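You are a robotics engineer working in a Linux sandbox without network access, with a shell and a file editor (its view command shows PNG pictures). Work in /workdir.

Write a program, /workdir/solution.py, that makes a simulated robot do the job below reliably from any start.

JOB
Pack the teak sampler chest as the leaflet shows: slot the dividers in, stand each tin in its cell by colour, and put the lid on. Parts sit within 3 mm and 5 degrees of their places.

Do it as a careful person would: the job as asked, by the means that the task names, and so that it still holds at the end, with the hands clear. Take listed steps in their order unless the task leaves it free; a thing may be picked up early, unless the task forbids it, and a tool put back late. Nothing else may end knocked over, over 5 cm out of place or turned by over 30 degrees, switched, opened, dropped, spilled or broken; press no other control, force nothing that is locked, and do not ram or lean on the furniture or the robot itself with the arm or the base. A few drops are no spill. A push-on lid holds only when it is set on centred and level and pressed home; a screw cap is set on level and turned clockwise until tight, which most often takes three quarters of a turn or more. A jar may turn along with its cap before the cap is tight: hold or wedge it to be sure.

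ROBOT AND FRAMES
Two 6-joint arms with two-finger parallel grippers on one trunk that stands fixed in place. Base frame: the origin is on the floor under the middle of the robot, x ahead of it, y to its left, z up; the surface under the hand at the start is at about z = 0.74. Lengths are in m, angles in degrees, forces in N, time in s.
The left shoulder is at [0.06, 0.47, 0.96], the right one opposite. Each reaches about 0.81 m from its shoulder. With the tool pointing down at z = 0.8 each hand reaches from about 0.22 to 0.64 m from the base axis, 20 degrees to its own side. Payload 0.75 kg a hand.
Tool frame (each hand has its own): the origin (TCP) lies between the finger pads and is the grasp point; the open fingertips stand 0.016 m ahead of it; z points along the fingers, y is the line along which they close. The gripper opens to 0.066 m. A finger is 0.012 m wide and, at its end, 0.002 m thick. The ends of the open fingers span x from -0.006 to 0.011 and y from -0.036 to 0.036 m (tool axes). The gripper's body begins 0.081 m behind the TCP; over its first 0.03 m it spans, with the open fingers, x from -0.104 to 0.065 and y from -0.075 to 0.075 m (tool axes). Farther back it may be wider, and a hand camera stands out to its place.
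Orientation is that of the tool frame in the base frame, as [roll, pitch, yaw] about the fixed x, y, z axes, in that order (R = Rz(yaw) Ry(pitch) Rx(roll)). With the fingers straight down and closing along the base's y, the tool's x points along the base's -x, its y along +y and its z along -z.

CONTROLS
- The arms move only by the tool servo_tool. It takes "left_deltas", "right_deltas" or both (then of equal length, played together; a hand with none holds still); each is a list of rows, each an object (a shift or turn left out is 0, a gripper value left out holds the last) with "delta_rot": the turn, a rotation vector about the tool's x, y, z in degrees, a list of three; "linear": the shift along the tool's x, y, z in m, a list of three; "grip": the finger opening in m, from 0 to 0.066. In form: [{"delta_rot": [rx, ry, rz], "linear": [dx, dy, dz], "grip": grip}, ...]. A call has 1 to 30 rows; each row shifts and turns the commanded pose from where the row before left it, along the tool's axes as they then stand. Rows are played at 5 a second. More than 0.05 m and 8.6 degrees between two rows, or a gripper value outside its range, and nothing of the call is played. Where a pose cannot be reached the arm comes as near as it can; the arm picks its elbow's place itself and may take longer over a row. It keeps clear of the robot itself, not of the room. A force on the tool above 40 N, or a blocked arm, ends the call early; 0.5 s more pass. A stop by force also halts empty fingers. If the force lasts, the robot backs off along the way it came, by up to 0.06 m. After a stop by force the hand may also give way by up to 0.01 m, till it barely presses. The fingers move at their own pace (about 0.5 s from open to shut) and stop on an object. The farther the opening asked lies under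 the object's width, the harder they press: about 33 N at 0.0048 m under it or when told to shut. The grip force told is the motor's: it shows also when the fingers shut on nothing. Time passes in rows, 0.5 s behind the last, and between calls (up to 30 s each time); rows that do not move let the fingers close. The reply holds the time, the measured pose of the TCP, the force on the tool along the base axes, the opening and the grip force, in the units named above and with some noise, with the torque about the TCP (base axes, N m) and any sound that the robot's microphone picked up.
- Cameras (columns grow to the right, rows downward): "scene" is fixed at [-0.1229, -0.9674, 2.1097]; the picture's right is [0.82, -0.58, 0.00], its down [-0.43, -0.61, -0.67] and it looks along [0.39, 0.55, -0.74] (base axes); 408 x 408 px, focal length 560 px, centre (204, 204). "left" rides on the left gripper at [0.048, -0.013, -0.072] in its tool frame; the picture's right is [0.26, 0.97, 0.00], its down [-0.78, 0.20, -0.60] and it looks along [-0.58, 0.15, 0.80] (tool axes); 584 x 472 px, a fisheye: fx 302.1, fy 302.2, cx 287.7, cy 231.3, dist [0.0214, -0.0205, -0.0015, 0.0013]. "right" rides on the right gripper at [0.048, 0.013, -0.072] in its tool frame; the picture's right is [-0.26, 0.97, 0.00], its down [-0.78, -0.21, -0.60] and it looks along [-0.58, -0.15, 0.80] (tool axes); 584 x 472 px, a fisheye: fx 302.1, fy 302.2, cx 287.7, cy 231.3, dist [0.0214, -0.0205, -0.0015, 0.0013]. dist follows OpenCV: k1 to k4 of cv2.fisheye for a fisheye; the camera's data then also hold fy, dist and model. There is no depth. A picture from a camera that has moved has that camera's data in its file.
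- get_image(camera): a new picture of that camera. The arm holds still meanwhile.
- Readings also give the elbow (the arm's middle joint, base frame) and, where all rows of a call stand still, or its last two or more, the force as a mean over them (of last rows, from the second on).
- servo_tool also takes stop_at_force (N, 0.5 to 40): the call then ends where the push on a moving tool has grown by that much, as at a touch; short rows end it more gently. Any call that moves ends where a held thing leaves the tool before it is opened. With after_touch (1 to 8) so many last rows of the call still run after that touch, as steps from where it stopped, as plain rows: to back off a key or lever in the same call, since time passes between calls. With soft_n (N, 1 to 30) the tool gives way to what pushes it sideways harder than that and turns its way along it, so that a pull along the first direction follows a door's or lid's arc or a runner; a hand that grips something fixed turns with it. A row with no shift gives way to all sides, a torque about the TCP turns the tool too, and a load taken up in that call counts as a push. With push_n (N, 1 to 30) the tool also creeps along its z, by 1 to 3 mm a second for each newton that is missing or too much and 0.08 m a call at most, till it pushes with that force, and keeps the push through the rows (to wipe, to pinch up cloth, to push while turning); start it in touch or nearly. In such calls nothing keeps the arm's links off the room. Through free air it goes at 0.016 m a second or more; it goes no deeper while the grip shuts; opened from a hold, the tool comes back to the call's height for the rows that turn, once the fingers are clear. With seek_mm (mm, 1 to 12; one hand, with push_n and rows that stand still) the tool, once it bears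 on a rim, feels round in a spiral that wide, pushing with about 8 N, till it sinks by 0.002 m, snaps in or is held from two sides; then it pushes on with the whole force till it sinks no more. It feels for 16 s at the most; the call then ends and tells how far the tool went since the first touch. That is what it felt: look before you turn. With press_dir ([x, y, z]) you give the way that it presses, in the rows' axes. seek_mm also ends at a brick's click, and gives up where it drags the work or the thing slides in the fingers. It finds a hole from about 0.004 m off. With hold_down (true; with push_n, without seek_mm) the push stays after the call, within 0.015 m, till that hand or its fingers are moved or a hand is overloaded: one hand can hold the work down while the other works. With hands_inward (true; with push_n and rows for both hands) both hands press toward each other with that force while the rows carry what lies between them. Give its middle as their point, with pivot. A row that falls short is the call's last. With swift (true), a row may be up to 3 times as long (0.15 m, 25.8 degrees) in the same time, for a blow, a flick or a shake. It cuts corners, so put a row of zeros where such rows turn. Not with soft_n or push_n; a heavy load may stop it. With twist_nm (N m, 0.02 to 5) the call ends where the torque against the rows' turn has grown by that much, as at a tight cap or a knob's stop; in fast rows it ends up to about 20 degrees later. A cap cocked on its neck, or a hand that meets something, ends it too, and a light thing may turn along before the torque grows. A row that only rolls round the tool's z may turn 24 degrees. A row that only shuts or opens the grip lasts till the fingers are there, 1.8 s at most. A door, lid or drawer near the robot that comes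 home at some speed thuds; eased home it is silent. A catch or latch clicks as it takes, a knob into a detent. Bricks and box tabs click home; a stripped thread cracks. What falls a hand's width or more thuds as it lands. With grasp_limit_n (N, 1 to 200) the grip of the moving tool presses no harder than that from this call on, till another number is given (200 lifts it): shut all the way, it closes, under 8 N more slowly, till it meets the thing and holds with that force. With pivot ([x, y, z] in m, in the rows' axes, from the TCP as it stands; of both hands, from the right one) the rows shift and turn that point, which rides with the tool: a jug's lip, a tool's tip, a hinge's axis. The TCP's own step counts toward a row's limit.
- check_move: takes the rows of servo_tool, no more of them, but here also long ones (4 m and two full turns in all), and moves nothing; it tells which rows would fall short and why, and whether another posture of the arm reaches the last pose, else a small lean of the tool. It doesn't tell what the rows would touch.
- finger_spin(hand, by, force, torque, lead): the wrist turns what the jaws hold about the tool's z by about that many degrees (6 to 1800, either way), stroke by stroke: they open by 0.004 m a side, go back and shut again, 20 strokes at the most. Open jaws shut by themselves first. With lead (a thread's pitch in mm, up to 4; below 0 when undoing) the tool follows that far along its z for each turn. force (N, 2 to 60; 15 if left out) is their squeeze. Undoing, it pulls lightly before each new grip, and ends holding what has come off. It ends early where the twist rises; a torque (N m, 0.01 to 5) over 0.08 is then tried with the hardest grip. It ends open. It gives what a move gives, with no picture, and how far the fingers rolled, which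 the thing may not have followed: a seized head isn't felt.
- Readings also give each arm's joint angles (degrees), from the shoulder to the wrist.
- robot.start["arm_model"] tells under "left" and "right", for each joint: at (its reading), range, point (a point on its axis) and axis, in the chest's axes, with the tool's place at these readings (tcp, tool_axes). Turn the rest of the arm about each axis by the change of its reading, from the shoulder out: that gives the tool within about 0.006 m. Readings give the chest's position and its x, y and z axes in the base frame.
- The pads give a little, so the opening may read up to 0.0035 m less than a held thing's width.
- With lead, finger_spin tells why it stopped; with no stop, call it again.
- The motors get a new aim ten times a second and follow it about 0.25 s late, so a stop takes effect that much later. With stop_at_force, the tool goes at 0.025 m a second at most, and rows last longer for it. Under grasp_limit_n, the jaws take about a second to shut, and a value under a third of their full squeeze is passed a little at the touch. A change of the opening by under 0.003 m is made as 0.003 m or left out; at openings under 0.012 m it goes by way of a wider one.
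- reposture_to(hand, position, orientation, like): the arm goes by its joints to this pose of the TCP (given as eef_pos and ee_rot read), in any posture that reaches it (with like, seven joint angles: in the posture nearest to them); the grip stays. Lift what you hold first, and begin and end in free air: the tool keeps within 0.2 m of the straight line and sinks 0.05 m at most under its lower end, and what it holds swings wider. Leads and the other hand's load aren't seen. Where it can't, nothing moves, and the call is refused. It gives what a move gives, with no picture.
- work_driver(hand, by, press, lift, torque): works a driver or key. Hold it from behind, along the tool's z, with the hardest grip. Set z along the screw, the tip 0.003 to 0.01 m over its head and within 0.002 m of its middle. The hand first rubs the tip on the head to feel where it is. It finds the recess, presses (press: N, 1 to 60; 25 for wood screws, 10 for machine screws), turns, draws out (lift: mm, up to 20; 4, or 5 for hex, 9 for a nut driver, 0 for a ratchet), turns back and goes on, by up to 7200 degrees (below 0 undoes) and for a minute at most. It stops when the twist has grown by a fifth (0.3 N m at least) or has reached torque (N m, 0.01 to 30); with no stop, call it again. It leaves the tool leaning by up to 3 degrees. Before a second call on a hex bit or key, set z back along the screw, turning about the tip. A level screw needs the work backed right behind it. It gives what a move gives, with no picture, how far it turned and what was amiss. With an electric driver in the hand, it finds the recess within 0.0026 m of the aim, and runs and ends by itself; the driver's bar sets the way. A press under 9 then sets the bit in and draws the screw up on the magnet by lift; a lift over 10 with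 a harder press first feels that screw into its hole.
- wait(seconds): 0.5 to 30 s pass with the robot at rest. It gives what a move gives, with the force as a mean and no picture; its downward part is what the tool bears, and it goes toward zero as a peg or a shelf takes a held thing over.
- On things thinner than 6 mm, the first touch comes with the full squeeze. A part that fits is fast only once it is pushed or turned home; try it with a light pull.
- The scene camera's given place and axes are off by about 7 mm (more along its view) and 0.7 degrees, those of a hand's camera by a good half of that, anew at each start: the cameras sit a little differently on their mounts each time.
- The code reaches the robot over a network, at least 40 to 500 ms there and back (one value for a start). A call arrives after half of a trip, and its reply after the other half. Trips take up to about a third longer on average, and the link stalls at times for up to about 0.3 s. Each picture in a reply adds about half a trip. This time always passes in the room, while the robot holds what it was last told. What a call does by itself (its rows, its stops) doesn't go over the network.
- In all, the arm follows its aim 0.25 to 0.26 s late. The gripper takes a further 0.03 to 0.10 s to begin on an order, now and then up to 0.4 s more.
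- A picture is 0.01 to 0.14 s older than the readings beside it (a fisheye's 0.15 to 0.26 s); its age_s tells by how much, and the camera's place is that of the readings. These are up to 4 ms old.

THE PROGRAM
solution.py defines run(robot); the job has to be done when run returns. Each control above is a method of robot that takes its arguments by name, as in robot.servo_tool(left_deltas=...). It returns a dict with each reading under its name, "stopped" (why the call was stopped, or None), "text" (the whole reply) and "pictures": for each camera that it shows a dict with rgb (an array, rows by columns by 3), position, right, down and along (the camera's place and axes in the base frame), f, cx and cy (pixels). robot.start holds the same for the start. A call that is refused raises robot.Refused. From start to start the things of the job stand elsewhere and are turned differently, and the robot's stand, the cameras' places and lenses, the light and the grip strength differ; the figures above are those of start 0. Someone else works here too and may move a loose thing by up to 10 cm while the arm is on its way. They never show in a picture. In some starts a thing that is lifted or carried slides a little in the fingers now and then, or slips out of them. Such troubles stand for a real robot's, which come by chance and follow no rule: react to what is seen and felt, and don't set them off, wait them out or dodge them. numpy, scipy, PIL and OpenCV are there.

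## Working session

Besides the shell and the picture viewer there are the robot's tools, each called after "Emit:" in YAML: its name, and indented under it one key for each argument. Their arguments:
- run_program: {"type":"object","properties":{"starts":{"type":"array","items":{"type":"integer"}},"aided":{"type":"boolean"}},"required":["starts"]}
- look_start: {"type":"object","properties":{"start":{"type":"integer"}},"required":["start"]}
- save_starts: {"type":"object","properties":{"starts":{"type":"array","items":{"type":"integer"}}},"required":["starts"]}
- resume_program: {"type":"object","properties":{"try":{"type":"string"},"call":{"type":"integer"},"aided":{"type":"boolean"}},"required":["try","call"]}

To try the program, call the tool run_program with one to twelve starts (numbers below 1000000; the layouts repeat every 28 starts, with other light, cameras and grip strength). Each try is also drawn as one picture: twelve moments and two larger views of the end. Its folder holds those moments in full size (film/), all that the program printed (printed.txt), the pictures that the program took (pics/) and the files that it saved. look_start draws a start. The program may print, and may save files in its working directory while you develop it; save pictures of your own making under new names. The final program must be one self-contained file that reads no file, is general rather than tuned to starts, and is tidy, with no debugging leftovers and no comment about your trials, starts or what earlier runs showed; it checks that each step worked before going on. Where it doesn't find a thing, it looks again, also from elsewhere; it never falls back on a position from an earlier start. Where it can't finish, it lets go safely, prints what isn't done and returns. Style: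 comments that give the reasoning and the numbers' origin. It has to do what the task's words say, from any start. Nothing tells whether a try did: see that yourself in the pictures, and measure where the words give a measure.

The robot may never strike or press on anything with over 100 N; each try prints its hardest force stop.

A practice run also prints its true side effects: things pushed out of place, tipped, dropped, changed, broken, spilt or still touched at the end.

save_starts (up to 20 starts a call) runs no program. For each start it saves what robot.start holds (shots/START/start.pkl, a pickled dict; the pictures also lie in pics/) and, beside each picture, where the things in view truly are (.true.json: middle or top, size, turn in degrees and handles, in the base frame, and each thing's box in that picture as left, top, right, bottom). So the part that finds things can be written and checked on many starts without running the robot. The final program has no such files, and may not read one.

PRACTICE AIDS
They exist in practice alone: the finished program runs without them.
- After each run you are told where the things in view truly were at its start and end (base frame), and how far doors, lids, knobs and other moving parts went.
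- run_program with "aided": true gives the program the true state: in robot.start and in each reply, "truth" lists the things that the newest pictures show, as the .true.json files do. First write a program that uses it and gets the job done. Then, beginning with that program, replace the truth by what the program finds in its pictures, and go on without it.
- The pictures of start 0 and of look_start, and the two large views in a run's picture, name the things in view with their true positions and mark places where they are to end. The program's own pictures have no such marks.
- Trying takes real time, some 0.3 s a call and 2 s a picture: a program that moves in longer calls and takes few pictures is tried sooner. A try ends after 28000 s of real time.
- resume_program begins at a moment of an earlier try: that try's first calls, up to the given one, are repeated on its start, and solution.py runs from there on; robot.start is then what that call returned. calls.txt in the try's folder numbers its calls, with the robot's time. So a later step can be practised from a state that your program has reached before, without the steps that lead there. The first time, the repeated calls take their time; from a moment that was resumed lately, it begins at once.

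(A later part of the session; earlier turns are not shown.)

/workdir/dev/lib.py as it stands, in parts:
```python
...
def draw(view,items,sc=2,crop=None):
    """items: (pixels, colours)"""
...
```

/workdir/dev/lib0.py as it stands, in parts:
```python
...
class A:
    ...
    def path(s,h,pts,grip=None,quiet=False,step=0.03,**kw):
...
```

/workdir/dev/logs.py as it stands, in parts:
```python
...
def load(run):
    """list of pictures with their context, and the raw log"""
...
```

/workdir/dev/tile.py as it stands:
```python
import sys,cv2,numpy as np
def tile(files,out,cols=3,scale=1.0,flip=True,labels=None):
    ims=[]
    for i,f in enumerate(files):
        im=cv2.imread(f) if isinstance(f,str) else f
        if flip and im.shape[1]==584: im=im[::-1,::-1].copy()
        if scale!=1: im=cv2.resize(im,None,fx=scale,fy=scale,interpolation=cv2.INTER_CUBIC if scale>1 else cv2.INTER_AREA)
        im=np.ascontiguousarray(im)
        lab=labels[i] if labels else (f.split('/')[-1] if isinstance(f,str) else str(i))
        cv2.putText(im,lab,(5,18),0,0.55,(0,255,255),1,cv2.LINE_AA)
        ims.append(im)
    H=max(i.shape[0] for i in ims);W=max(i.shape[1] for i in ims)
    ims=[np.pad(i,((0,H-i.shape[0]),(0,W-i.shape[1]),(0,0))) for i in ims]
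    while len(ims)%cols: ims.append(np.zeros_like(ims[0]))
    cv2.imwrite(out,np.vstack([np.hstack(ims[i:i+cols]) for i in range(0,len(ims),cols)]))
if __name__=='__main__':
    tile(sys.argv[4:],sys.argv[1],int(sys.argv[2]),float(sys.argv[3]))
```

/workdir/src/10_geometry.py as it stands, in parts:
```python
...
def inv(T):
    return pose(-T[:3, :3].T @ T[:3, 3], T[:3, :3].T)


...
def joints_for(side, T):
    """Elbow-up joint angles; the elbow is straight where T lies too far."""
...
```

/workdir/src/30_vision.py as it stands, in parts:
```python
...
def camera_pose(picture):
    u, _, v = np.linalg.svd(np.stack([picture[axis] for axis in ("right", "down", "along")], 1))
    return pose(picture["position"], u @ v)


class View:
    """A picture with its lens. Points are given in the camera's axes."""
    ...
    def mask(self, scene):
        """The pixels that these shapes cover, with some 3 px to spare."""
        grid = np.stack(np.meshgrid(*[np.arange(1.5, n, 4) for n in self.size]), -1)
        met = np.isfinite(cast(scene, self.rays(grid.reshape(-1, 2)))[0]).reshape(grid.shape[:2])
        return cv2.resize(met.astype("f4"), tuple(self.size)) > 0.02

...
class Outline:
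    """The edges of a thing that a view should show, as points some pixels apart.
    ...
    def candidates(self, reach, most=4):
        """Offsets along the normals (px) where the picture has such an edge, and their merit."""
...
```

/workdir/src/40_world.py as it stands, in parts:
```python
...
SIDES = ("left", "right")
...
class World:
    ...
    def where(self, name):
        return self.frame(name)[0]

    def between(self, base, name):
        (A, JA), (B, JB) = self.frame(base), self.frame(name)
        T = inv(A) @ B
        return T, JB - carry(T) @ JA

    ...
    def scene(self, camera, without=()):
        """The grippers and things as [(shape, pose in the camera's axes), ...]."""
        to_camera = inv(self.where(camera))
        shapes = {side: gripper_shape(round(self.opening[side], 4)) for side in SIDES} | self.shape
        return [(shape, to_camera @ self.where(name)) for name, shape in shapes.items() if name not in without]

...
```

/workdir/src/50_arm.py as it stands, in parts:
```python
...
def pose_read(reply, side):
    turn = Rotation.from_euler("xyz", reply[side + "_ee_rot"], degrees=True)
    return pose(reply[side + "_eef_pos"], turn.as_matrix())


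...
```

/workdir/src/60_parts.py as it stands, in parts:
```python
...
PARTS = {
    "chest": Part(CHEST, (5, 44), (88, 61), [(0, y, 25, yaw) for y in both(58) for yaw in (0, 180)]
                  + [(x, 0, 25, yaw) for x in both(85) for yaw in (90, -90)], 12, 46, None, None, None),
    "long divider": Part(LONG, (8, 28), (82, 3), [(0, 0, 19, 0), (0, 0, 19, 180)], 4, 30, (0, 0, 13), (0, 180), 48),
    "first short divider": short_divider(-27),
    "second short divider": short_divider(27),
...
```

```bash
cd /workdir; cat src/80_job.py; cat dev/build.sh dev/rec.py dev/story.py
```

```text
# ---------------------------------------------------------------------------
# The job
# ---------------------------------------------------------------------------

# Where both arms reach every cell; the chest lies across, well onto the table.
BENCH = (0.315, -0.005)
Plan = namedtuple("Plan", "arm hold goal")


class Job(Eyes):
    def goals(self, name, hold):
        """The poses that a thing may end in when held so: the chest's in the base frame, else in the chest."""
        part = PARTS[name]
        if name == "chest":
            return [flat(*BENCH, TABLE, yaw) for yaw in both(np.pi / 2)]
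        return [flat(*np.array(part.seat) * MM, (facing - hold[3]) * DEG) for facing in part.facings]

    def plan(self, name):
        """The arm, hold and goal with the least lean and twist that reach from start to end."""
        start, options = self.world.where(name), []
        base, rise = (np.eye(4), 0.03) if name == "chest" else (self.world.where("chest"), 0.075)
        for arm in self.arms.values():
            for hold in PARTS[name].holds:
                for lean in range(0, 41, 4):
                    G = hold_pose(hold, lean)
                    if not all(arm.reaches(raised(start @ G, z)) for z in (0, 0.075)):
                        continue
                    first = joints_for(arm.side, start @ G) / DEG
                    for goal in self.goals(name, hold):
                        if not all(arm.reaches(raised(base @ goal @ G, z)) for z in (0, rise)):
                            continue
                        last = joints_for(arm.side, base @ goal @ G) / DEG
                        cost = lean + (abs(first[5]) + abs(last[5])) / 15 + 0.4 * max(0, 45 - min(first[2], last[2]))
                        if name == "chest":
                            cost += abs(last[5] - first[5] - last[0] + first[0]) / 8 + 6 * (hold[1] == 0)
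                        options.append((cost, Plan(arm, G, goal)))
        if not options:
            raise Setback(f"the {name} is out of reach")
        return min(options, key=lambda option: option[0])[1]

    def pick(self, name):
        """Closes on a thing, looking at it at each stage of the way down."""
        part, world = PARTS[name], self.world
        if name not in world.shape:
            self.search(name)
        plan = self.plan(name)
        arm = plan.arm
        NOTE("phase", text=f"pick {name} {arm.side}")
        self.make_room(name, arm)
        top = part.shape.corners[:, 2].max() - apply(plan.hold, FINGERTIPS)[2]
        for above, tolerance, opening in ((0.075, 1, 66), (top + 0.012, 3 * MM, 66), (0, 1.5 * MM, part.opening)):
            for _ in range(4):
                T = raised(world.where(name) @ plan.hold, above)
                if above > 0.05:
                    self.travel(arm, T, grip=0.066)
                    world.loosen(name, spread((3, 3, 0), (0, 0, 2)))
                else:
                    arm.go(T, pace=0.012, grip=opening * MM)
                    world.loosen(name, spread((0.5, 0.5, 0), (0, 0, 0.3)))
                if not self.see(self.picture(arm), [name]):
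                    arm.go(raised(arm.tool, 0.075 - above))
                    self.search(name)
                    raise Setback(f"the {name} was not where it had been")
                shift, turn = arm.miss(raised(world.where(name) @ plan.hold, above))
                if shift < tolerance and turn < 500 * tolerance * 2 * DEG:
                    break
        held = world.between(arm.side, name)[0]
        arm.grip(0.0)
        NOTE("phase", text=f"gripped {arm.opening / MM:.1f} miss {shift / MM:.1f} {turn / DEG:.1f}")
        if not -3.6 * MM < arm.opening - part.width * MM < 1.5 * MM:
            arm.grip(part.opening * MM)
            raise Setback(f"the fingers missed the {name}")
        arm.held = name
        held[1, 3] -= apply(held, apply(plan.hold, FINGERTIPS))[1]
        world.put(name, held, spread(1.0, 1.5), arm.side)
        return plan

    def make_room(self, name, arm):
        if "tin" in name or name == "chest":
            self.park(self.other(arm))
        else:
            self.post(self.other(arm))

    def post(self, arm):
        """Stations the free hand where its camera sees the chest from the side, clear of the other."""
        chest, sign = self.world.where("chest")[:2, 3], np.sign(SHOULDER[arm.side][1])
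        facing = -sign * 60 * DEG
        T = pose((*(chest - 0.235 * rot_z(facing)[:2, 0]), 0.84), pointing(facing + sign * 3 * DEG, 14 * DEG))
        if arm.miss(T)[0] > 0.02:
            self.travel(arm, T, grip=0.066)

    def let_go(self, arm, opening, lift):
        arm.grip(opening)
        arm.held = None
        arm.go(raised(arm.tool, lift), pace=0.012, free=False)

    def chest_on_bench(self):
        chest = self.world.where("chest")
        return np.linalg.norm(chest[:2, 3] - BENCH) < 0.015 and abs(wrap(yaw_of(chest) - np.pi / 2, np.pi)) < 6 * DEG

    def fetch_chest(self):
        """Takes the chest by a wall and moves it, just clear of the table, to the bench."""
        world = self.world
        arm, hold, goal = self.pick("chest")
        start = arm.tool
        G = inv(world.value["chest"])
        arm.go(raised(start, 0.025), pace=0.01, free=False)
        # Its corners would sweep the trays if it were turned before it is out from between them.
        arm.go(pose((min(0, 0.37 - world.where("chest")[0, 3]), 0, 0.025)) @ start, pace=0.02, free=False)
        arm.go(raised(goal @ G, 0.025), pace=0.02, free=False)
        arm.go(raised(goal @ G, 0.002), pace=0.008, free=False)
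        T = world.where("chest")
        world.put("chest", flat(*T[:2, 3], TABLE, yaw_of(T)), spread((8, 8, 0.2), (0.1, 0.1, 5)))
        self.let_go(arm, 0.04, 0.08)
        self.inspect(arm)

    def inspect(self, arm, names=()):
        """Looks down into the chest; gives those of the named parts that show where they should."""
        self.travel(arm, self.vantage(arm, self.world.where("chest")[:2, 3], 0.22), grip=0.066)
        self.world.loosen("chest", spread((3, 3, 0), (0, 0, 2)))
        there = self.see(self.picture(arm), ["chest", *names])
        if "chest" not in there:
            self.search("chest")
        return there

    def ready_chest(self):
        if "chest" not in self.world.shape:
            self.search("chest")
        for _ in range(3):
            if not self.chest_on_bench():
                self.fetch_chest()
        if not self.front_known:
            self.park(self.arms["left"])
            self.post(self.arms["right"])
            self.see(self.picture(self.arms["right"]), ["chest"])
        if not (self.chest_on_bench() and self.front_known):
            raise Setback("the chest is not ready")

    def watch(self, arm, name, both_eyes):
        """Measures the held part and the chest anew."""
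        there = self.see(self.picture(arm), [name] if name == "lid" else ["chest", name])
        if both_eyes:
            there += self.see(self.picture(self.other(arm)), ["chest", name])
        if name not in there or "chest" not in there:
            raise Setback(f"lost sight of the {name} or the chest")

    def off_seat(self, name, goal):
        return log6(inv(goal) @ self.world.between("chest", name)[0])

    def tool_for(self, name, goal, above):
        return self.world.where("chest") @ raised(goal, above) @ inv(self.world.value[name])

    def place(self, name, plan):
        part, world, (arm, _, goal) = PARTS[name], self.world, plan
        depth = (part.entry - part.seat[2]) * MM
        observed = "tin" not in name
        arm.go(raised(arm.tool, 0.08), pace=0.015, free=False)
        world.loosen(name, spread(1, 2))
        if not self.see(self.picture(arm), [name]):
            raise Setback(f"the {name} is not in the hand")
        NOTE("phase", text=f"carry {name}")
        over = 0.04 if "divider" not in name else 0.015
        self.travel(arm, self.tool_for(name, goal, depth + over), height=arm.tool[2, 3], pace=0.025)
        world.loosen(name, spread(1, 1))
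        world.loosen("chest", spread((2, 2, 0), (0, 0, 1)))
        self.watch(arm, name, observed)
        arm.go(self.tool_for(name, goal, depth + 0.012), pace=0.008)
        tight = np.array({"tin": (1, 1), "lid": (0.5, 0.5)}.get(name[-3:], (0.7, 0.35))) * MM
        for attempt in range(6):
            for step in range(10):
                q = arm.joints_to(self.tool_for(name, goal, depth))
                q[1] -= 0.55 * DEG
                if abs(q[1] - arm.joints[1]) < 0.15 * DEG:
                    q[1] = arm.joints[1]
                arm.follow([q])
                self.watch(arm, name, observed and (step == 0 or name == "lid"))
                true = arm.joints + world.joint_error(arm.side)
                off = [log6(inv(world.where("chest") @ raised(goal, depth)) @ tool_pose(arm.side, true + [0, d, 0, 0, 0, 0])
                            @ world.value[name]) for d in (0, DEG)]
                dip = off[0][2] / (off[0][2] - off[1][2])
                entry = off[0] + dip * (off[1] - off[0])
                half = np.array(part.half * 2 if len(part.half) == 1 else part.half) * MM
                miss = abs(entry[:2]) + half[::-1] * abs(entry[5]) * observed
                NOTE("phase", text=f"  hover {off[0][2] / MM:.1f} entry {(entry[:2] / MM).round(2)} {(entry[3:] / DEG).round(2)} miss {(miss / MM).round(2)}")
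                if (miss < tight * (1 + 0.1 * step)).all():
                    break
            arm.follow([arm.joints + [0, (dip + 0.6) * DEG * t, 0, 0, 0, 0] for t in (0.33, 0.67, 1)], free=False, rest=1)
            reached = self.off_seat(name, goal)[2] - depth
            world.loosen(name, spread(0.5, 1))
            world.loosen("chest", spread((0.5, 0.5, 0), (0, 0, 0.3)))
            self.watch(arm, name, observed)
            off = self.off_seat(name, goal)
            NOTE("phase", text=f"  dipped {reached / MM:.1f} seen {(off[2] - depth) / MM:.1f} {(off[:2] / MM).round(2)} {(off[3:] / DEG).round(2)}")
            if off[2] + half[0] * abs(off[4]) + half[1] * abs(off[3]) < depth - 1 * MM:
                break
            arm.go(raised(arm.tool, 0.006), free=False)
        else:
            raise Setback(f"the {name} does not go in")
        arm.go(self.tool_for(name, goal, -0.003), pace=0.005, free=False, rest=1)
        NOTE("phase", text=f"  pushed {(self.off_seat(name, goal)[:3] / MM).round(1)}")
        world.loosen(name, spread(0.5, 1))
        world.loosen("chest", spread((1, 1, 0), (0, 0, 0.5)))
        self.see(self.picture(self.other(arm) if name == "lid" else arm), ["chest", name])
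        off = self.off_seat(name, goal)
        NOTE("phase", text=f"  seen {(off[:3] / MM).round(1)} {(off[3:] / DEG).round(2)}")
        world.put(name, goal @ pose(off[:3] * (1, 1, 0)), spread(1.5, 1), "chest")
        self.let_go(arm, (part.width + 7) * MM, 0.05)
        if name == "lid":
            there = self.see(self.picture(self.other(arm)), ["chest", name])
        else:
            there = self.inspect(arm, [name])
        off = self.off_seat(name, goal)
        NOTE("phase", text=f"  final {there} {(off[:3] / MM).round(1)} {(off[3:] / DEG).round(2)}")


def run(robot):
    job = Job(robot)
    job.begin()
    for name in list(PARTS)[1:]:
        for _ in range(3):
            try:
                job.ready_chest()
                job.place(name, job.pick(name))
                break
            except Setback as setback:
                NOTE("phase", text=f"SETBACK {setback}")
                if any(arm.held for arm in job.arms.values()):
                    print(setback)
                    return
    for arm in job.arms.values():
        job.park(arm)
#!/bin/bash
# build.sh [extra files...] : development build with the recorder
cd /workdir; cat src/*.py "$@" dev/rec.py > solution.py; python3 -m py_compile solution.py && wc -l solution.py


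# ---- development recorder (not part of the final program) ----
import pickle as _pk, traceback as _tb, copy as _cp
class _Rec:
    def __init__(s,robot):
        s._r=robot; s.start=robot.start; s.Refused=robot.Refused; s.log=[('start',{},s._strip(robot.start))]; s.calls=0
    def _strip(s,r):
        r=dict(r)
        if 'pictures' in r: r['pictures']={c:{k:(v if k!='rgb' else cv2.imencode('.png',v)[1]) for k,v in p.items()} for c,p in r['pictures'].items()}
        return r
    def note(s,name,**kw):
        if name=='state':
            e=kw.pop('eyes');w=e.world;v=kw.pop('view')
            kw=dict(camera=v.camera,balance=e.balance[v.camera[0]],value=dict(w.value),parent=dict(w.parent),joints=dict(w.joints),opening=dict(w.opening),known=list(w.shape),
                    slot=dict(w.slot),covariance=w.covariance.astype('f4'),where={n:w.where(n) for n in [*w.shape,*SIDES]})
        if kw.get('sighting') is not None: kw['sighting']=kw['sighting']._asdict()
        s.log.append(('note',dict(kw,name=name,call=s.calls),None))
    def __getattr__(s,n):
        f=getattr(s._r,n)
        def g(**kw):
            r=f(**kw); s.calls+=1; s.log.append((n,kw,s._strip(r))); return r
        return g
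_run=run
def run(robot):
    global NOTE
    rec=_Rec(robot); NOTE=rec.note
    try: _run(rec)
    except Exception: NOTE('phase',text=_tb.format_exc()); print(_tb.format_exc()[-400:])
    finally: _pk.dump(rec.log,open('log.pkl','wb'))
import sys,pickle,glob,re,numpy as np
np.set_printoptions(suppress=True,linewidth=200,precision=2)
# story.py RUNGLOB [flags: s=see, p=spot, m=move, h=hover lines] [from call] [to call]
flags=sys.argv[2] if len(sys.argv)>2 else '';lo=int(sys.argv[3]) if len(sys.argv)>3 else 0;hi=int(sys.argv[4]) if len(sys.argv)>4 else 1e9
for d in sorted(glob.glob(f'/workdir/runs/{sys.argv[1]}')):
    print('==',d.split('/')[-1]);t=0
    for n,kw,r in pickle.load(open(d+'/log.pkl','rb')):
        if r and 'time' in r: t=r['time']
        if r and lo<=0:
            for k in r:
                if 'sound' in k or 'microphone' in k or 'heard' in k: print('   SOUND',t,k,r[k])
        if n!='note' or not lo<=kw['call']<=hi: continue
        c=kw['call'];k=kw['name'];s=kw.get('sighting')
        if k=='phase' and ('h' in flags or not kw['text'].startswith('  hover')): print(c,kw['text'])
        if k=='stopped': print(c,'STOPPED',[l for l in kw['text'].split('\n') if not re.match(r'(left|right)_|chest |time',l)])
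        if k=='front': print(c,'front',round(kw['red'],2),round(kw['b'],2),kw['side'])
        if k=='see' and ('s' in flags or not s or s['share']<.45): print(c,'    see',kw['thing'],s and (round(float(s['share']),2),int(s['points'])))
        if k=='spot' and 'p' in flags: print(c,'    spot',kw['thing'],np.array(kw['at']),s and (round(float(s['share']),2),int(s['points'])))
        if k=='move' and 'm' in flags: print(c,'    move',kw['side'][0],kw['rows'],'way',np.degrees(kw['way']),'miss',np.degrees(kw['miss']))
```

```bash
cd /workdir; ls runs | tail -20; ls runs/010_start0; cat dev/lib.py; cat dev/logs.py dev/v1.py; python3 dev/story.py '010_start0' sm | head -80
```

```text
002_start1
004_start1
005_start1
007_start0
007_start13
007_start2
007_start20
007_start6
007_start9
008_start0
008_start2
009_start2
010_start0
010_start2
calls.txt
film
film.png
log.pkl
pics
printed.txt
solution.py
import sys,os,glob,time,pickle
os.environ.setdefault('OPENBLAS_NUM_THREADS','1')
sys.path.insert(0,'/workdir/dev')
for _f in sorted(glob.glob('/workdir/src/*.py')): exec(compile(open(_f).read(),_f,'exec'))
from logs import load
from tile import tile
from scipy.optimize import least_squares
np.set_printoptions(suppress=True,linewidth=200,precision=2)
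def show(v):
    if np.ndim(v)==2: v=log6(v)
    return f"{(v[:3]*1000).round(1)} {np.degrees(v[3:]).round(2)}"
def read_tool(r,h): return pose(r[h+'_eef_pos'],Rotation.from_euler('xyz',r[h+'_ee_rot'],degrees=True).as_matrix())
def NOTE(*a,**k): pass
def table_mode(rgbs):
    H=0
    for rgb in rgbs:
        a,b,l=colour_of(cv2.GaussianBlur(rgb.astype('f4'),(0,0),1.0));m=(l>80)&(a+b>.15)
        H=H+np.histogram2d(a[m],b[m],bins=40,range=[[-.1,.3],[.05,.45]])[0]
    i,j=np.unravel_index(cv2.GaussianBlur(H,(0,0),1.5).argmax(),H.shape);return -.095+i*.01,.055+j*.01
def views(run):
    P,log=load(run);W={h:table_mode([p['raw']['rgb'] for p in P if p['h']==h][:3]) for h in {p['h'] for p in P}}
    for p in P: p['W']=W[p['h']]
    return P
def V(p): return View(p['h'],p['raw'],p['W'])
def true_pose(t): return flat(t['centre'][0],t['centre'][1],t['centre'][2]-t['size'][2]/2,t['yaw']*DEG)
def draw(view,items,sc=2,crop=None):
    """items: (pixels, colours)"""
    im=cv2.resize((255*(view.rgb[...,::-1].clip(0,255)*np.array([.85,1,1.1])/255.).clip(0,1)**.75).astype('u1'),None,fx=sc,fy=sc,interpolation=cv2.INTER_CUBIC)
    for px,cols in items:
        for u,c in zip(px,np.broadcast_to(cols,(len(px),3))):
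            x,y=np.round((u+.5)*sc-.5).astype(int);cv2.rectangle(im,(x,y),(x+(sc>1),y+(sc>1)),tuple(int(k) for k in c),-1)
    if crop is not None:
        (cx,cy),w,h=crop;im=np.pad(im,((h,h),(w,w),(0,0)));x=int(np.clip(cx,0,583)*sc)+w//2;y=int(np.clip(cy,0,471)*sc)+h//2;im=im[y:y+h,x:x+w]
    return np.ascontiguousarray(im[::-1,::-1] if view.camera!='scene' else im)
def last_item():
    o,miss,merit,sup=fit.last;return o.pixels,np.where(sup[:,None]>.2,[[0,255,0]],[[0,0,255]])
import inspect
from scipy.spatial import cKDTree
def defaults(f): return {k:v.default for k,v in inspect.signature(f).parameters.items() if v.default is not inspect._empty}
def point_shift(a,b):
    """how each edge point of shape a moves (across its edge) in shape b"""
    ua=a.along/np.linalg.norm(a.along,axis=1,keepdims=True);ub=b.along/np.linalg.norm(b.along,axis=1,keepdims=True)
    key=lambda s,u:np.c_[s.points,(u[:,:,None]*u[:,None]).reshape(-1,9)*.02,s.owner*1.,s.faces.sum(1)*.005]
    j=cKDTree(key(b,ub)).query(key(a,ua))[1];d=b.points[j]-a.points
    return d-ub[j]*(d*ub[j]).sum(1,keepdims=True)
def dim_rows(view,T,o,shifts,reach,scale):
    off,mer=o.candidates(reach,3);k=(mer*np.exp(-.5*(off/reach*1.5)**2)).argmax(1);r=np.arange(len(k));off,mer=off[r,k],mer[r,k]
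    w=np.sqrt(ramp(mer,.05,.4)/(1+(off/scale)**2))
    J=np.stack([((view.project(apply(T,o.points+s[o.index]))-o.pixels)*o.normals).sum(1) for s in shifts],1) if len(shifts) else np.zeros((len(w),0))
    return off,w,J
def joint_jac(h,q):
    T=tool_pose(h,q);return np.stack([log6(inv(T)@tool_pose(h,q+1e-5*e))/1e-5 for e in np.eye(6)],1)
def mounts(P):
    """tool in camera, per hand"""
    M={}
    for h in ('left','right'):
        p=next(p for p in P if p['h']==h and p['tag']=='fingers');v=V(p);M0=inv(v.told)@read_tool(p['last'],h)
        S=np.diag([2.5*MM,2.5*MM,6*MM]+[.25*DEG]*3)**2;C=carry(M0)
        r=fit(v,gripper_shape(round(p['last'][h+'_grip_width'],4)),M0,C@S@C.T,[]);M[h]=M0@exp6(r[0]);M[h+'0']=M0
    return M
def fit_dims(make,G,keys,obs,sched=((2,.6),(2,.5),(1.5,.4),(1.5,.35)),prior={}):
    """obs: list of dict(v,T,others,[cov]); poses are eliminated view by view"""
    G=dict(G);G0=dict(G);n=len(keys);bias=np.zeros(2)
    for reach,scale in sched:
        s0=make(**G);sh=[point_shift(s0,make(**dict(G,**{k:G[k]+.01})))/.01*.01 for k in keys];H=np.zeros((n+2,n+2));b=np.zeros(n+2);keep=[];stats=[]
        for d in obs:
            o=Outline(d['v'],s0,d['T'],d['others'],3)
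            if len(o.points)<10: keep.append(None);continue
            off,w,J=dim_rows(d['v'],d['T'],o,sh,reach,scale);J=np.c_[J/.01,o.outer==NOTHING,o.inner==GROOVE];off=off-J[:,-2:]@bias
            A=o.jacobian*w[:,None];B=J*w[:,None];y=off*w;N=np.linalg.inv(A.T@A+np.eye(6)*1+(np.linalg.inv(d['prior'])*.1 if 'prior' in d else 0));K=N@A.T
            H+=B.T@B-B.T@A@K@B;b+=B.T@y-B.T@A@K@y;keep.append((K@y,K@B));stats.append((o,off,w,d))
        pw=np.array([prior.get(k,1.) for k in keys]+[1,1])**2
        x=np.linalg.solve(H+np.diag(pw),b+pw*np.r_[[G0[k]-G[k] for k in keys],-bias]);bias+=x[-2:]
        for k,dx in zip(keys,x):G[k]=round(float(G[k]+dx),2)
        for d,kp in zip(obs,keep):
            if kp: d['T']=d['T']@exp6(kp[0]-kp[1]@x)
        print(G,'bias',bias,np.median(abs(np.concatenate([s[1][s[2]>.2] for s in stats]))).round(3))
    return G,stats
def V(p): return View((p['h'],'camera') if p['h']!='scene' else 'scene',p['raw'],p['W'])
def feed(w,p):
    for h in SIDES: w.arm_read(h,joints_for(h,read_tool(p['last'],h)),p['last'][h+'_grip_width'])
def calibrated(P):
    w=World();feed(w,P[1])
    for h in SIDES:
        p=next(p for p in P if p['h']==h and p['tag']=='fingers');feed(w,p);v=V(p)
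        w.put(v.camera,inv(read_tool(p['last'],h))@v.told,spread([3,3,6],.25),h);r=w.sight(v,h,0);w.absorb(v.camera,h,*r[:3])
    w.shape['chest']=chest_shape();first=True
    for p in P:
        if p['tag']=='chest':
            if first: w.put('chest',true_pose(p['truth']['teak chest']),spread([.4,.4,.1],[.05,.05,.4]));first=False
            feed(w,p);v=V(p);r=w.sight(v,'chest');w.absorb(v.camera,'chest',*r[:3])
    return w
TIN={'ginger tin':YELLOW,'smoked tin':BLACK,'rosella tin':RED,'oolong tin':BLUE,'jasmine tin':WHITE,'pandan tin':GREEN}
def torque(h,q):
    F=joint_frames(h,q);ms=[(1,(F[1][:3,3]+F[2][:3,3])/2,.8),(2,(F[2][:3,3]+F[3][:3,3])/2,.6),(5,F[4][:3,3]+F[5][:3,2]*.08+F[5][:3,0]*0.0,.8)]
    out=np.zeros(6)
    for j in (1,2,4):
        for k,p,m in ms:
            if k>=j: out[j]+=np.cross(p-F[j][:3,3],[0,0,-9.8*m])@F[j][:3,1]
    return out
import pickle,cv2,numpy as np
def load(run):
    """list of pictures with their context, and the raw log"""
    log=pickle.load(open(f'/workdir/runs/{run}/log.pkl','rb'));out=[];last=log[0][2];tag='';truth={}
    for i,(n,kw,r) in enumerate(log):
        if n=='note':
            if kw['name']=='tag': tag=kw['tag']
            continue
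        if 'time' in r and 'left_eef_pos' in r: last=r
        if n=='get_image':
            c=kw['camera'];p=dict(r['pictures'][c]);p['rgb']=cv2.imdecode(p['rgb'],1)
            out.append(dict(h=c,tag=tag,last=last,raw=p,all=r.get('truth',[]),truth={t['name']:t for t in r.get('truth',[])},i=i))
    return out,log
import sys;sys.path.insert(0,'/workdir/dev')
from logs import *;from tile import tile
P,_=load(sys.argv[1]);idx=eval(sys.argv[2])
if idx and isinstance(idx[0],str): idx=[i for i,p in enumerate(P) if p['tag'] in idx]
tile([P[i]['raw']['rgb'][...,::-1].copy() for i in idx],'/workdir/out/t.png',int(sys.argv[3]),float(sys.argv[4]),labels=[f"{i} {P[i]['h']} {P[i]['tag']}" for i in idx])
== 010_start0
7     move l 10 way [-11.92  55.19 -87.65   0.49  22.95  30.73] miss [ 0.11  0.    0.36 -0.12 -0.16  0.04]
8 pick chest right
9     move l 10 way [ 11.91 -56.78  87.65  -1.66 -20.71 -30.72] miss [ 0.21 -0.96 -0.11 -0.1  -0.15  0.44]
10     move r 12 way [   6.85   75.14 -100.35   -9.31   11.07    2.33] miss [ 0.04 -0.7   2.23  0.07 -0.99  0.26]
11     see chest (0.69, 222)
12     move r 4 way [ 1.43 -0.67  8.45 -1.95 -9.59 -0.01] miss [ 0.04  0.8   0.81 -0.07 -0.52 -0.18]
13     see chest (0.58, 298)
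14     move r 1 way [-0.19 -2.54  2.88  0.27 -1.31  0.21] miss [ 0.08  0.49  0.07 -0.04 -0.1   0.14]
15     see chest (0.26, 309)
16     move r 2 way [ 0.   -2.3  -3.2   0.34  5.43 -0.93] miss [-0.09  0.25  0.5   0.11 -0.4  -0.09]
17     move r 1 way [ 0.   -0.59 -1.72  0.11  2.28 -0.37] miss [-0.09  0.5  -0.54  0.31  0.46 -0.37]
18     move r 6 way [  4.84 -17.21   7.92   7.92  13.23 -30.16] miss [-0.06 -0.25  0.11 -0.21 -0.48  0.15]
19 SETBACK the chest was not where it had been
19 pick chest right
20     move r 18 way [  1.41  18.93 -13.45   1.46   1.98 123.91] miss [ 0.04  0.05 -0.11 -0.05  0.07 -0.2 ]
21     see chest (0.63, 237)
22     move r 4 way [-0.35  3.59  1.66  0.14 -4.71  1.39] miss [ 0.02  0.32 -0.05  0.04 -0.22 -0.08]
23     see chest (0.59, 185)
24     move r 3 way [ 0.02  2.14  2.53 -0.33 -4.7  -0.67] miss [-0.18  0.06 -0.12  0.19  0.09  0.24]
25     see chest (0.66, 166)
26     move r 1 way [ 0.05  0.32 -0.85 -0.17  0.43 -0.53] miss [ 0.05  0.54 -0.61  0.05  0.4  -0.1 ]
27     see chest (0.61, 170)
28     move r 1 way [-0.1  -0.35 -0.33  0.14  0.13 -0.27] miss [-0.03  0.45 -0.35 -0.12  0.27  0.03]
29     see chest (0.58, 169)
30     move r 1 way [-0.17 -0.3  -0.18  0.14  0.06 -0.05] miss [ 0.05  0.53 -0.6   0.05  0.53 -0.21]
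31     see chest (0.6, 168)
32 gripped 11.8 miss 2.6 0.5
33     move r 3 way [ 0.   -1.84 -1.18  0.    3.02 -0.  ] miss [-0.13  0.62  1.15  0.48 -0.59 -0.07]
34     move r 9 way [ 15.08 -24.71  45.77  -0.31 -22.24  14.98] miss [-0.06  0.34 -0.19  0.08  0.04  0.07]
35     move r 13 way [ -5.72  -4.73   8.78  -0.42  -4.66 -87.94] miss [-0.02  0.24 -0.   -0.31 -0.13  0.23]
36     move r 3 way [ 0.02  2.38  0.48  0.33 -2.96 -0.2 ] miss [-0.1  -0.08 -0.09 -0.09  0.07  0.05]
38     move r 7 way [ 0.   -8.24 -3.11  0.07 11.35 -0.13] miss [-0.12 -0.49  0.2  -0.11 -0.02 -0.12]
39     move r 10 way [  7.14   5.31 -16.36   0.63  11.69 -54.11] miss [-0.05 -0.32  0.46  0.09 -0.26  0.24]
40     see chest (0.64, 272)
41     move r 6 way [ -0.07 -37.07  65.59  -2.25 -42.33   5.47] miss [-0.43 -1.06 -0.86  0.24  0.41 -0.4 ]
42 STOPPED ["right hand out of reach, approached as far as the arm can: row 1 (row 1: the arm would meet the robot's body; short by 0.012 m and 1.0 degrees)", "right joints allow a turn about the tool's z of: [80.0, 0.0]"]
42     move r 1 way [ 0.43  4.6   2.21 -1.05 -5.34  0.9 ] miss [-0.44 -2.82 -0.37  0.74  1.41 -0.81]
42 SETBACK the right arm was stopped
43     see chest (0.61, 215)
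43 SETBACK the chest is not ready
44     see chest (0.59, 216)
44 SETBACK the chest is not ready
45     see chest (0.59, 219)
45 SETBACK the chest is not ready
46     see chest (0.65, 217)
46 SETBACK the chest is not ready
47     see chest (0.62, 219)
47 SETBACK the chest is not ready
48     see chest (0.63, 219)
48 SETBACK the chest is not ready
49     see chest (0.63, 217)
49 SETBACK the chest is not ready
50     see chest (0.64, 220)
50 SETBACK the chest is not ready
51     see chest (0.59, 224)
51 SETBACK the chest is not ready
52     see chest (0.61, 220)
52 SETBACK the chest is not ready
53     see chest (0.59, 219)
53 SETBACK the chest is not ready
54     see chest (0.64, 219)
54 SETBACK the chest is not ready
55     see chest (0.63, 219)
55 SETBACK the chest is not ready
56     see chest (0.63, 220)
56 SETBACK the chest is not ready
57     see chest (0.65, 220)
57 SETBACK the chest is not ready
58     see chest (0.62, 218)
58 SETBACK the chest is not ready
59     see chest (0.62, 218)
59 SETBACK the chest is not ready
60     see chest (0.62, 216)
60 SETBACK the chest is not ready
61     see chest (0.67, 217)
61 SETBACK the chest is not ready
62     see chest (0.63, 215)
62 SETBACK the chest is not ready
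63     see chest (0.65, 215)
```

View /workdir/start0/pics/000_scene.png

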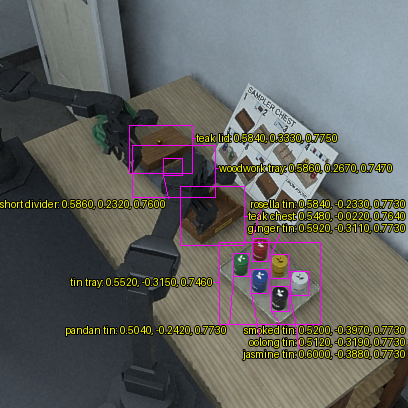

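```bash
cd /workdir; cat > dev/shots.py <<'EOF'
# shots.py RUN "[calls]" cols scale : the pictures of these calls with the world's outlines drawn in
import sys;sys.path.insert(0,'/workdir/dev')
from lib import *
def world_of(s):
    w=World();w.value,w.parent,w.joints,w.opening,w.slot=dict(s['value']),dict(s['parent']),dict(s['joints']),dict(s['opening']),dict(s['slot'])
    c=s['covariance'].astype(float);c=(c+c.T)/2;e,U=np.linalg.eigh(c);w.covariance=(U*e.clip(0))@U.T;w.shape={n:PARTS[n].shape for n in s['known']};return w
def frames(run):
    log=pickle.load(open(f'/workdir/runs/{run}/log.pkl','rb'));out={};c=0;prev=None
    for n,kw,r in log[1:]:
        if n!='note':
            c+=1
            if n=='get_image':
                p=dict(r['pictures'][kw['camera']]);p['rgb']=cv2.imdecode(p['rgb'],1);cur=out[c]=dict(raw=p,h=kw['camera'],truth={t['name']:t for t in r.get('truth',[])},see=[],prev=prev,call=c)
        elif kw['name']=='state': cur['state']=prev=kw
        elif kw['name']=='see': cur['see'].append(kw)
    return out
def view_of(f):
    s=f['state'];w=world_of(s);v=View(s['camera'],f['raw'],s['balance']);v.clear=~v.mask(w.scene(v.camera,without=PARTS));return v,w
if __name__=='__main__':
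    F=frames(sys.argv[1]);calls=[c for c in eval(sys.argv[2]) if c in F];ims=[];labs=[]
    sc=int(sys.argv[5]) if len(sys.argv)>5 else 1
    for c in calls:
        f=F[c]
        if 'state' not in f: ims.append(f['raw']['rgb'][::-1,::-1,::-1].copy());labs.append(f'{c}');continue
        v,w=view_of(f);items=[]
        for n in w.shape:
            o=Outline(v,w.shape[n],w.between(v.camera,n)[0],w.scene(v.camera,[n]),5)
            if len(o.points)>3:
                off,mer=o.candidates(2,3);sup=(mer*np.exp(-.5*(off/.8)**2)).max(1);items.append((o.pixels,np.where(sup[:,None]>.2,[[0,255,0]],[[0,0,255]])))
        crop=None
        if len(sys.argv)>6: crop=eval(sys.argv[6])
        ims.append(draw(v,items,sc,crop));labs.append(f"{c} {f['h']} "+' '.join(f"{s['thing'][:5]}:{s['sighting']['share']:.2f}" if s['sighting'] else s['thing'][:5]+':-' for s in f['see']))
    tile(ims,'/workdir/out/t.png',int(sys.argv[3]),float(sys.argv[4]),labels=labs)
EOF
cat dev/tile.py; python3 dev/shots.py 010_start0 "[11,13,15,31,40,43]" 3 1
```

```text
import sys,cv2,numpy as np
def tile(files,out,cols=3,scale=1.0,flip=True,labels=None):
    ims=[]
    for i,f in enumerate(files):
        im=cv2.imread(f) if isinstance(f,str) else f
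        if flip and im.shape[1]==584: im=im[::-1,::-1].copy()
        if scale!=1: im=cv2.resize(im,None,fx=scale,fy=scale,interpolation=cv2.INTER_CUBIC if scale>1 else cv2.INTER_AREA)
        im=np.ascontiguousarray(im)
        lab=labels[i] if labels else (f.split('/')[-1] if isinstance(f,str) else str(i))
        cv2.putText(im,lab,(5,18),0,0.55,(0,255,255),1,cv2.LINE_AA)
        ims.append(im)
    H=max(i.shape[0] for i in ims);W=max(i.shape[1] for i in ims)
    ims=[np.pad(i,((0,H-i.shape[0]),(0,W-i.shape[1]),(0,0))) for i in ims]
    while len(ims)%cols: ims.append(np.zeros_like(ims[0]))
    cv2.imwrite(out,np.vstack([np.hstack(ims[i:i+cols]) for i in range(0,len(ims),cols)]))
if __name__=='__main__':
    tile(sys.argv[4:],sys.argv[1],int(sys.argv[2]),float(sys.argv[3]))
```

View /workdir/out/t.png

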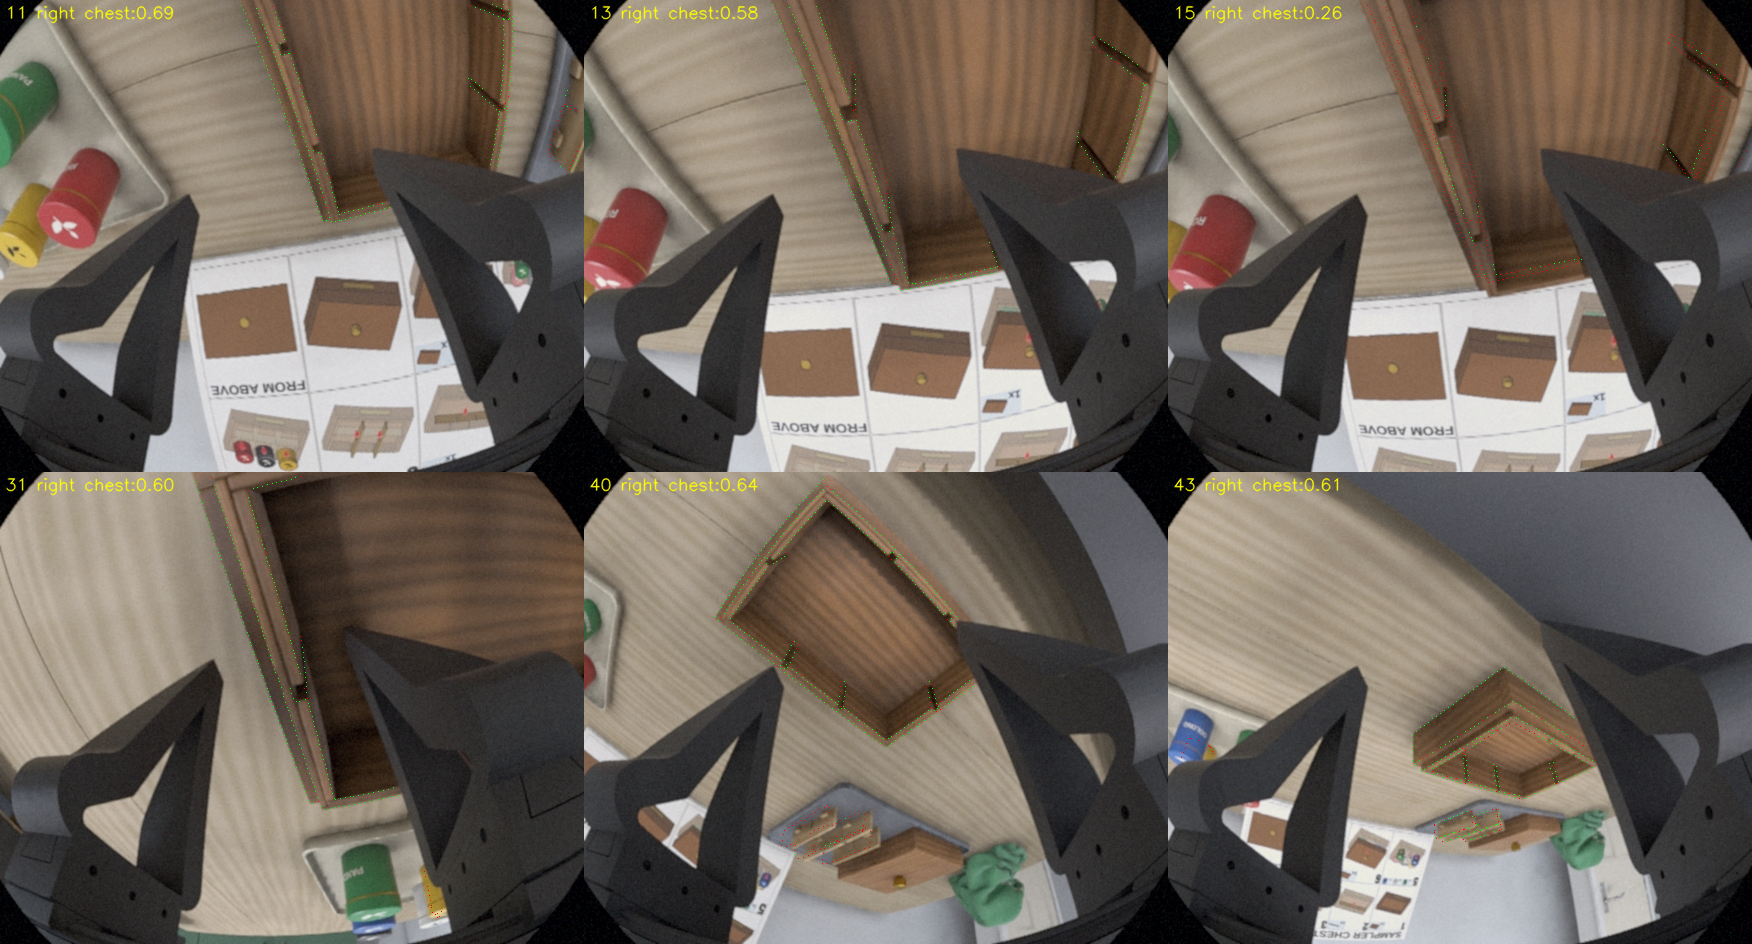

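```bash
cd /workdir; sed -i "s/float(sys.argv\[4\]),labels=labs)/float(sys.argv[4]),flip=False,labels=labs)/" dev/shots.py; cat > /tmp/a.py <<'EOF'
import sys;sys.path.insert(0,'/workdir/dev')
from lib import *
for run in ('010_start0','010_start2'):
    log=pickle.load(open(f'/workdir/runs/{run}/log.pkl','rb'));c=0;last=log[0][2]
    M={h:inv(pose_read(last,h))@camera_pose(last['pictures'][h]) for h in SIDES}
    for n,kw,r in log[1:]:
        if n=='note': continue
        c+=1
        if c>44: break
        if n=='get_image':
            h=kw['camera'];p=r['pictures'][h];T=camera_pose(p)@inv(M[h])
            print(c,h,[k for k in r if k not in('pictures','text','truth')][:3] if c<8 else '',{k:p[k] for k in p if k in('age_s',)},'dt',round(r.get('time',0)-last['time'],2),np.degrees(joints_for(h,T)-joints_for(h,pose_read(last,h))))
        else: last=r
EOF
python3 /tmp/a.py; head -30 runs/010_start0/calls.txt | cut -c1-150
```

```text
3 left ['stopped', 'taken'] {'age_s': 0.179} dt -3.2 [ 0.    0.09 -0.04  0.03  0.   -0.08]
6 right ['stopped', 'taken'] {'age_s': 0.229} dt -6.4 [ 0.06 -0.05  0.07  0.01 -0.03  0.13]
8 left  {'age_s': 0.188} dt -9.4 [-0.01  0.25 -0.49  0.05  0.15 -0.08]
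11 right  {'age_s': 0.228} dt -17.7 [ 0.04  0.5  -0.99 -0.04  0.47  0.02]
13 right  {'age_s': 0.239} dt -19.4 [ 0.01  0.08 -0.06  0.01  0.05  0.01]
15 right  {'age_s': 0.225} dt -20.5 [-0.   -0.13  0.2   0.01 -0.12  0.12]
19 right  {'age_s': 0.238} dt -24.4 [ 0.07  0.15 -0.36  0.03  0.27  0.09]
21 right  {'age_s': 0.245} dt -29.6 [ 0.14 -0.45  0.94 -0.15 -0.47  0.29]
23 right  {'age_s': 0.23} dt -31.3 [ 0.1  -0.28  0.71 -0.17 -0.33  0.22]
25 right  {'age_s': 0.24} dt -32.7 [ 0.14 -0.34  0.74 -0.18 -0.4   0.23]
27 right  {'age_s': 0.226} dt -33.8 [ 0.11 -0.5   1.06 -0.15 -0.55  0.15]
29 right  {'age_s': 0.235} dt -34.8 [ 0.12 -0.26  0.57 -0.13 -0.26  0.23]
31 right  {'age_s': 0.235} dt -35.9 [ 0.12 -0.36  0.73 -0.2  -0.34  0.22]
40 right  {'age_s': 0.235} dt -51.5 [ 0.01  0.16 -0.22  0.08  0.14 -0.02]
43 right  {'age_s': 0.249} dt -54.5 [ 0.05  0.16 -0.15  0.13  0.1  -0.01]
44 right  {'age_s': 0.237} dt -54.5 [ 0.05  0.24 -0.12  0.13  0.07 -0.01]
3 left ['stopped', 'taken'] {'age_s': 0.247} dt -3.5 [ 0.02 -0.14  0.09  0.02  0.03  0.  ]
6 right ['stopped', 'taken'] {'age_s': 0.189} dt -7.0 [-0.05  0.13 -0.06  0.07 -0.01 -0.1 ]
8 left  {'age_s': 0.251} dt -10.2 [ 0.03  0.32 -0.7  -0.14  0.09  0.35]
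10 left  {'age_s': 0.232} dt -14.2 [ 0.06  0.02  0.03 -0.09 -0.39  0.24]
12 left  {'age_s': 0.258} dt -16.2 [ 0.03 -0.14  0.41 -0.1  -0.23  0.19]
14 left  {'age_s': 0.235} dt -17.5 [ 0.07 -0.28  0.55 -0.13 -0.19  0.22]
16 left  {'age_s': 0.229} dt -18.8 [ 0.03 -0.27  0.53  0.03 -0.21  0.05]
18 left  {'age_s': 0.235} dt -20.1 [ 0.04 -0.04  0.07  0.01  0.07  0.11]
20 left  {'age_s': 0.239} dt -21.8 [ 0.05  0.25 -0.09 -0.07  0.1   0.17]
22 left  {'age_s': 0.259} dt -23.1 [ 0.06 -0.06  0.13 -0.04 -0.01  0.1 ]
24 left  {'age_s': 0.249} dt -24.4 [ 0.05  0.   -0.03 -0.02  0.12  0.12]
26 left  {'age_s': 0.249} dt -25.7 [ 0.02 -0.1   0.2  -0.01 -0.03  0.07]
35 left  {'age_s': 0.237} dt -42.2 [ 0.01 -0.03 -0.01  0.12  0.16 -0.02]
39 right  {'age_s': 0.176} dt -49.2 [ 0.16  0.09  0.07 -0.27 -0.09  0.3 ]
40 right  {'age_s': 0.199} dt -49.2 [ 0.18  0.11  0.08 -0.28 -0.1   0.33]
41 right  {'age_s': 0.202} dt -49.2 [ 0.17  0.1   0.09 -0.27 -0.09  0.31]
42 right  {'age_s': 0.199} dt -49.2 [ 0.16  0.11  0.11 -0.26 -0.1   0.29]
43 right  {'age_s': 0.179} dt -49.2 [ 0.18  0.13  0.12 -0.28 -0.11  0.32]
44 right  {'age_s': 0.196} dt -49.2 [ 0.17  0.12  0.13 -0.27 -0.1   0.3 ]
1 2.0 s reposture_to
2 3.2 s servo_tool
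3 3.3 s get_image
4 5.2 s reposture_to
5 6.4 s servo_tool
6 6.5 s get_image
7 9.4 s servo_tool
8 9.5 s get_image
9 14.7 s servo_tool
10 17.7 s servo_tool
11 17.8 s get_image
12 19.4 s servo_tool
13 19.5 s get_image
14 20.5 s servo_tool
15 20.6 s get_image
16 21.8 s servo_tool
17 22.6 s servo_tool
18 24.4 s servo_tool
19 24.4 s get_image
20 29.6 s servo_tool
21 29.7 s get_image
22 31.3 s servo_tool
23 31.4 s get_image
24 32.7 s servo_tool
25 32.8 s get_image
26 33.8 s servo_tool
27 33.9 s get_image
28 34.8 s servo_tool
29 34.9 s get_image
30 35.9 s servo_tool
```

```bash
cd /workdir; cat > /tmp/a.py <<'EOF'
import sys;sys.path.insert(0,'/workdir/dev')
from lib import *
np.set_printoptions(precision=4)
log=pickle.load(open(f'/workdir/runs/010_start0/log.pkl','rb'));c=0
print({k:v for k,v in log[0][2]['pictures']['left'].items() if k!='rgb'})
for n,kw,r in log[1:]:
    if n=='note': continue
    c+=1
    if n=='servo_tool' and 12<c<40: print(c,r['left_eef_pos'],r['left_ee_rot'],r['left_joint angles'],np.degrees(joints_for('left',pose_read(r,'left'))).round(2))
    if n=='get_image' and 44<c<50: print(c,*[r['pictures']['right'][k] for k in('position','right','down','along')])
EOF
python3 /tmp/a.py
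```

```text
{'position': array([0.2924, 0.0851, 1.095 ]), 'right': array([-0.2556,  0.9667,  0.0096]), 'down': array([0.7799, 0.2004, 0.593 ]), 'along': array([ 0.5713,  0.1591, -0.8051]), 'f': 302.1, 'cx': 287.7, 'cy': 231.3, 'fy': 302.2, 'dist': array([ 0.0214, -0.0205, -0.0015,  0.0013]), 'model': 'fisheye', 'age_s': 0.197}
14 [0.2611, 0.3319, 0.9445] [-179.6, -1.7, -179.1] [33.4, -16.2, 0.0, 129.9, 1.4, 67.6, 33.7] [-33.42 -16.31 130.02  -1.4   67.47 -33.78]
16 [0.261, 0.332, 0.9445] [-179.6, -1.7, -179.0] [33.4, -16.3, 0.0, 129.9, 1.4, 67.6, 33.7] [-33.42 -16.33 130.05  -1.4   67.47 -33.87]
17 [0.2608, 0.3323, 0.9447] [-179.6, -1.7, -179.0] [33.4, -16.3, 0.0, 129.9, 1.4, 67.6, 33.7] [-33.38 -16.42 130.08  -1.4   67.52 -33.84]
18 [0.2607, 0.3324, 0.9447] [-179.6, -1.7, -179.0] [33.4, -16.3, 0.0, 130.0, 1.4, 67.6, 33.7] [-33.38 -16.44 130.11  -1.4   67.52 -33.83]
20 [0.2603, 0.3326, 0.9448] [-179.6, -1.7, -179.0] [33.4, -16.4, 0.0, 130.0, 1.4, 67.6, 33.8] [-33.39 -16.54 130.17  -1.4   67.55 -33.85]
22 [0.2603, 0.3326, 0.9449] [-179.6, -1.7, -179.0] [33.4, -16.4, 0.0, 130.0, 1.4, 67.6, 33.8] [-33.39 -16.55 130.16  -1.4   67.57 -33.85]
24 [0.26, 0.3326, 0.9449] [-179.6, -1.7, -179.0] [33.4, -16.4, 0.0, 130.0, 1.4, 67.7, 33.8] [-33.43 -16.6  130.2   -1.4   67.58 -33.89]
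26 [0.26, 0.3326, 0.9449] [-179.6, -1.7, -179.0] [33.4, -16.5, 0.0, 130.0, 1.4, 67.7, 33.8] [-33.43 -16.6  130.2   -1.4   67.58 -33.89]
28 [0.26, 0.3326, 0.9449] [-179.6, -1.7, -179.0] [33.4, -16.5, 0.0, 130.1, 1.4, 67.7, 33.8] [-33.43 -16.6  130.2   -1.4   67.58 -33.89]
30 [0.26, 0.3326, 0.945] [-179.6, -1.7, -179.0] [33.4, -16.5, 0.0, 130.1, 1.4, 67.7, 33.8] [-33.43 -16.61 130.19  -1.4   67.6  -33.89]
32 [0.2599, 0.3326, 0.9451] [-179.6, -1.7, -179.0] [33.4, -16.5, 0.0, 130.1, 1.4, 67.7, 33.8] [-33.44 -16.63 130.19  -1.4   67.62 -33.9 ]
33 [0.2599, 0.3327, 0.9451] [-179.6, -1.7, -179.0] [33.4, -16.5, 0.0, 130.1, 1.4, 67.7, 33.8] [-33.42 -16.64 130.2   -1.4   67.62 -33.88]
34 [0.2599, 0.3327, 0.9452] [-179.6, -1.7, -179.0] [33.4, -16.6, 0.0, 130.1, 1.4, 67.7, 33.8] [-33.42 -16.65 130.19  -1.4   67.64 -33.88]
35 [0.2598, 0.3327, 0.9453] [-179.6, -1.7, -179.0] [33.4, -16.6, 0.0, 130.1, 1.4, 67.7, 33.8] [-33.43 -16.67 130.19  -1.4   67.67 -33.9 ]
36 [0.2598, 0.3327, 0.9454] [-179.6, -1.6, -179.0] [33.4, -16.6, 0.0, 130.1, 1.4, 67.7, 33.8] [-33.48 -16.74 130.22  -1.34  67.61 -33.96]
37 [0.26, 0.3327, 0.9455] [-179.6, -1.6, -179.0] [33.4, -16.6, 0.0, 130.1, 1.4, 67.7, 33.8] [-33.45 -16.72 130.18  -1.34  67.63 -33.94]
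38 [0.26, 0.3327, 0.9455] [-179.5, -1.6, -179.0] [33.4, -16.6, 0.0, 130.1, 1.4, 67.7, 33.8] [-33.39 -16.75 130.22  -1.42  67.58 -33.84]
39 [0.26, 0.3328, 0.9456] [-179.5, -1.6, -179.0] [33.4, -16.7, 0.0, 130.1, 1.4, 67.7, 33.8] [-33.37 -16.77 130.21  -1.42  67.6  -33.82]
45 [ 0.1542 -0.2477  0.9105] [-0.7016  0.709   0.0717] [0.4645 0.3787 0.8005] [ 0.5405  0.5949 -0.595 ]
46 [ 0.1542 -0.2478  0.9104] [-0.7015  0.709   0.0717] [0.4646 0.3788 0.8005] [ 0.5404  0.5948 -0.5951]
47 [ 0.1542 -0.2478  0.9104] [-0.7015  0.709   0.0716] [0.4646 0.3789 0.8004] [ 0.5404  0.5948 -0.5952]
48 [ 0.1542 -0.2479  0.9103] [-0.7015  0.709   0.0716] [0.4647 0.379  0.8003] [ 0.5403  0.5947 -0.5953]
49 [ 0.1542 -0.2479  0.9103] [-0.7015  0.709   0.0715] [0.4647 0.3791 0.8002] [ 0.5403  0.5946 -0.5954]
```

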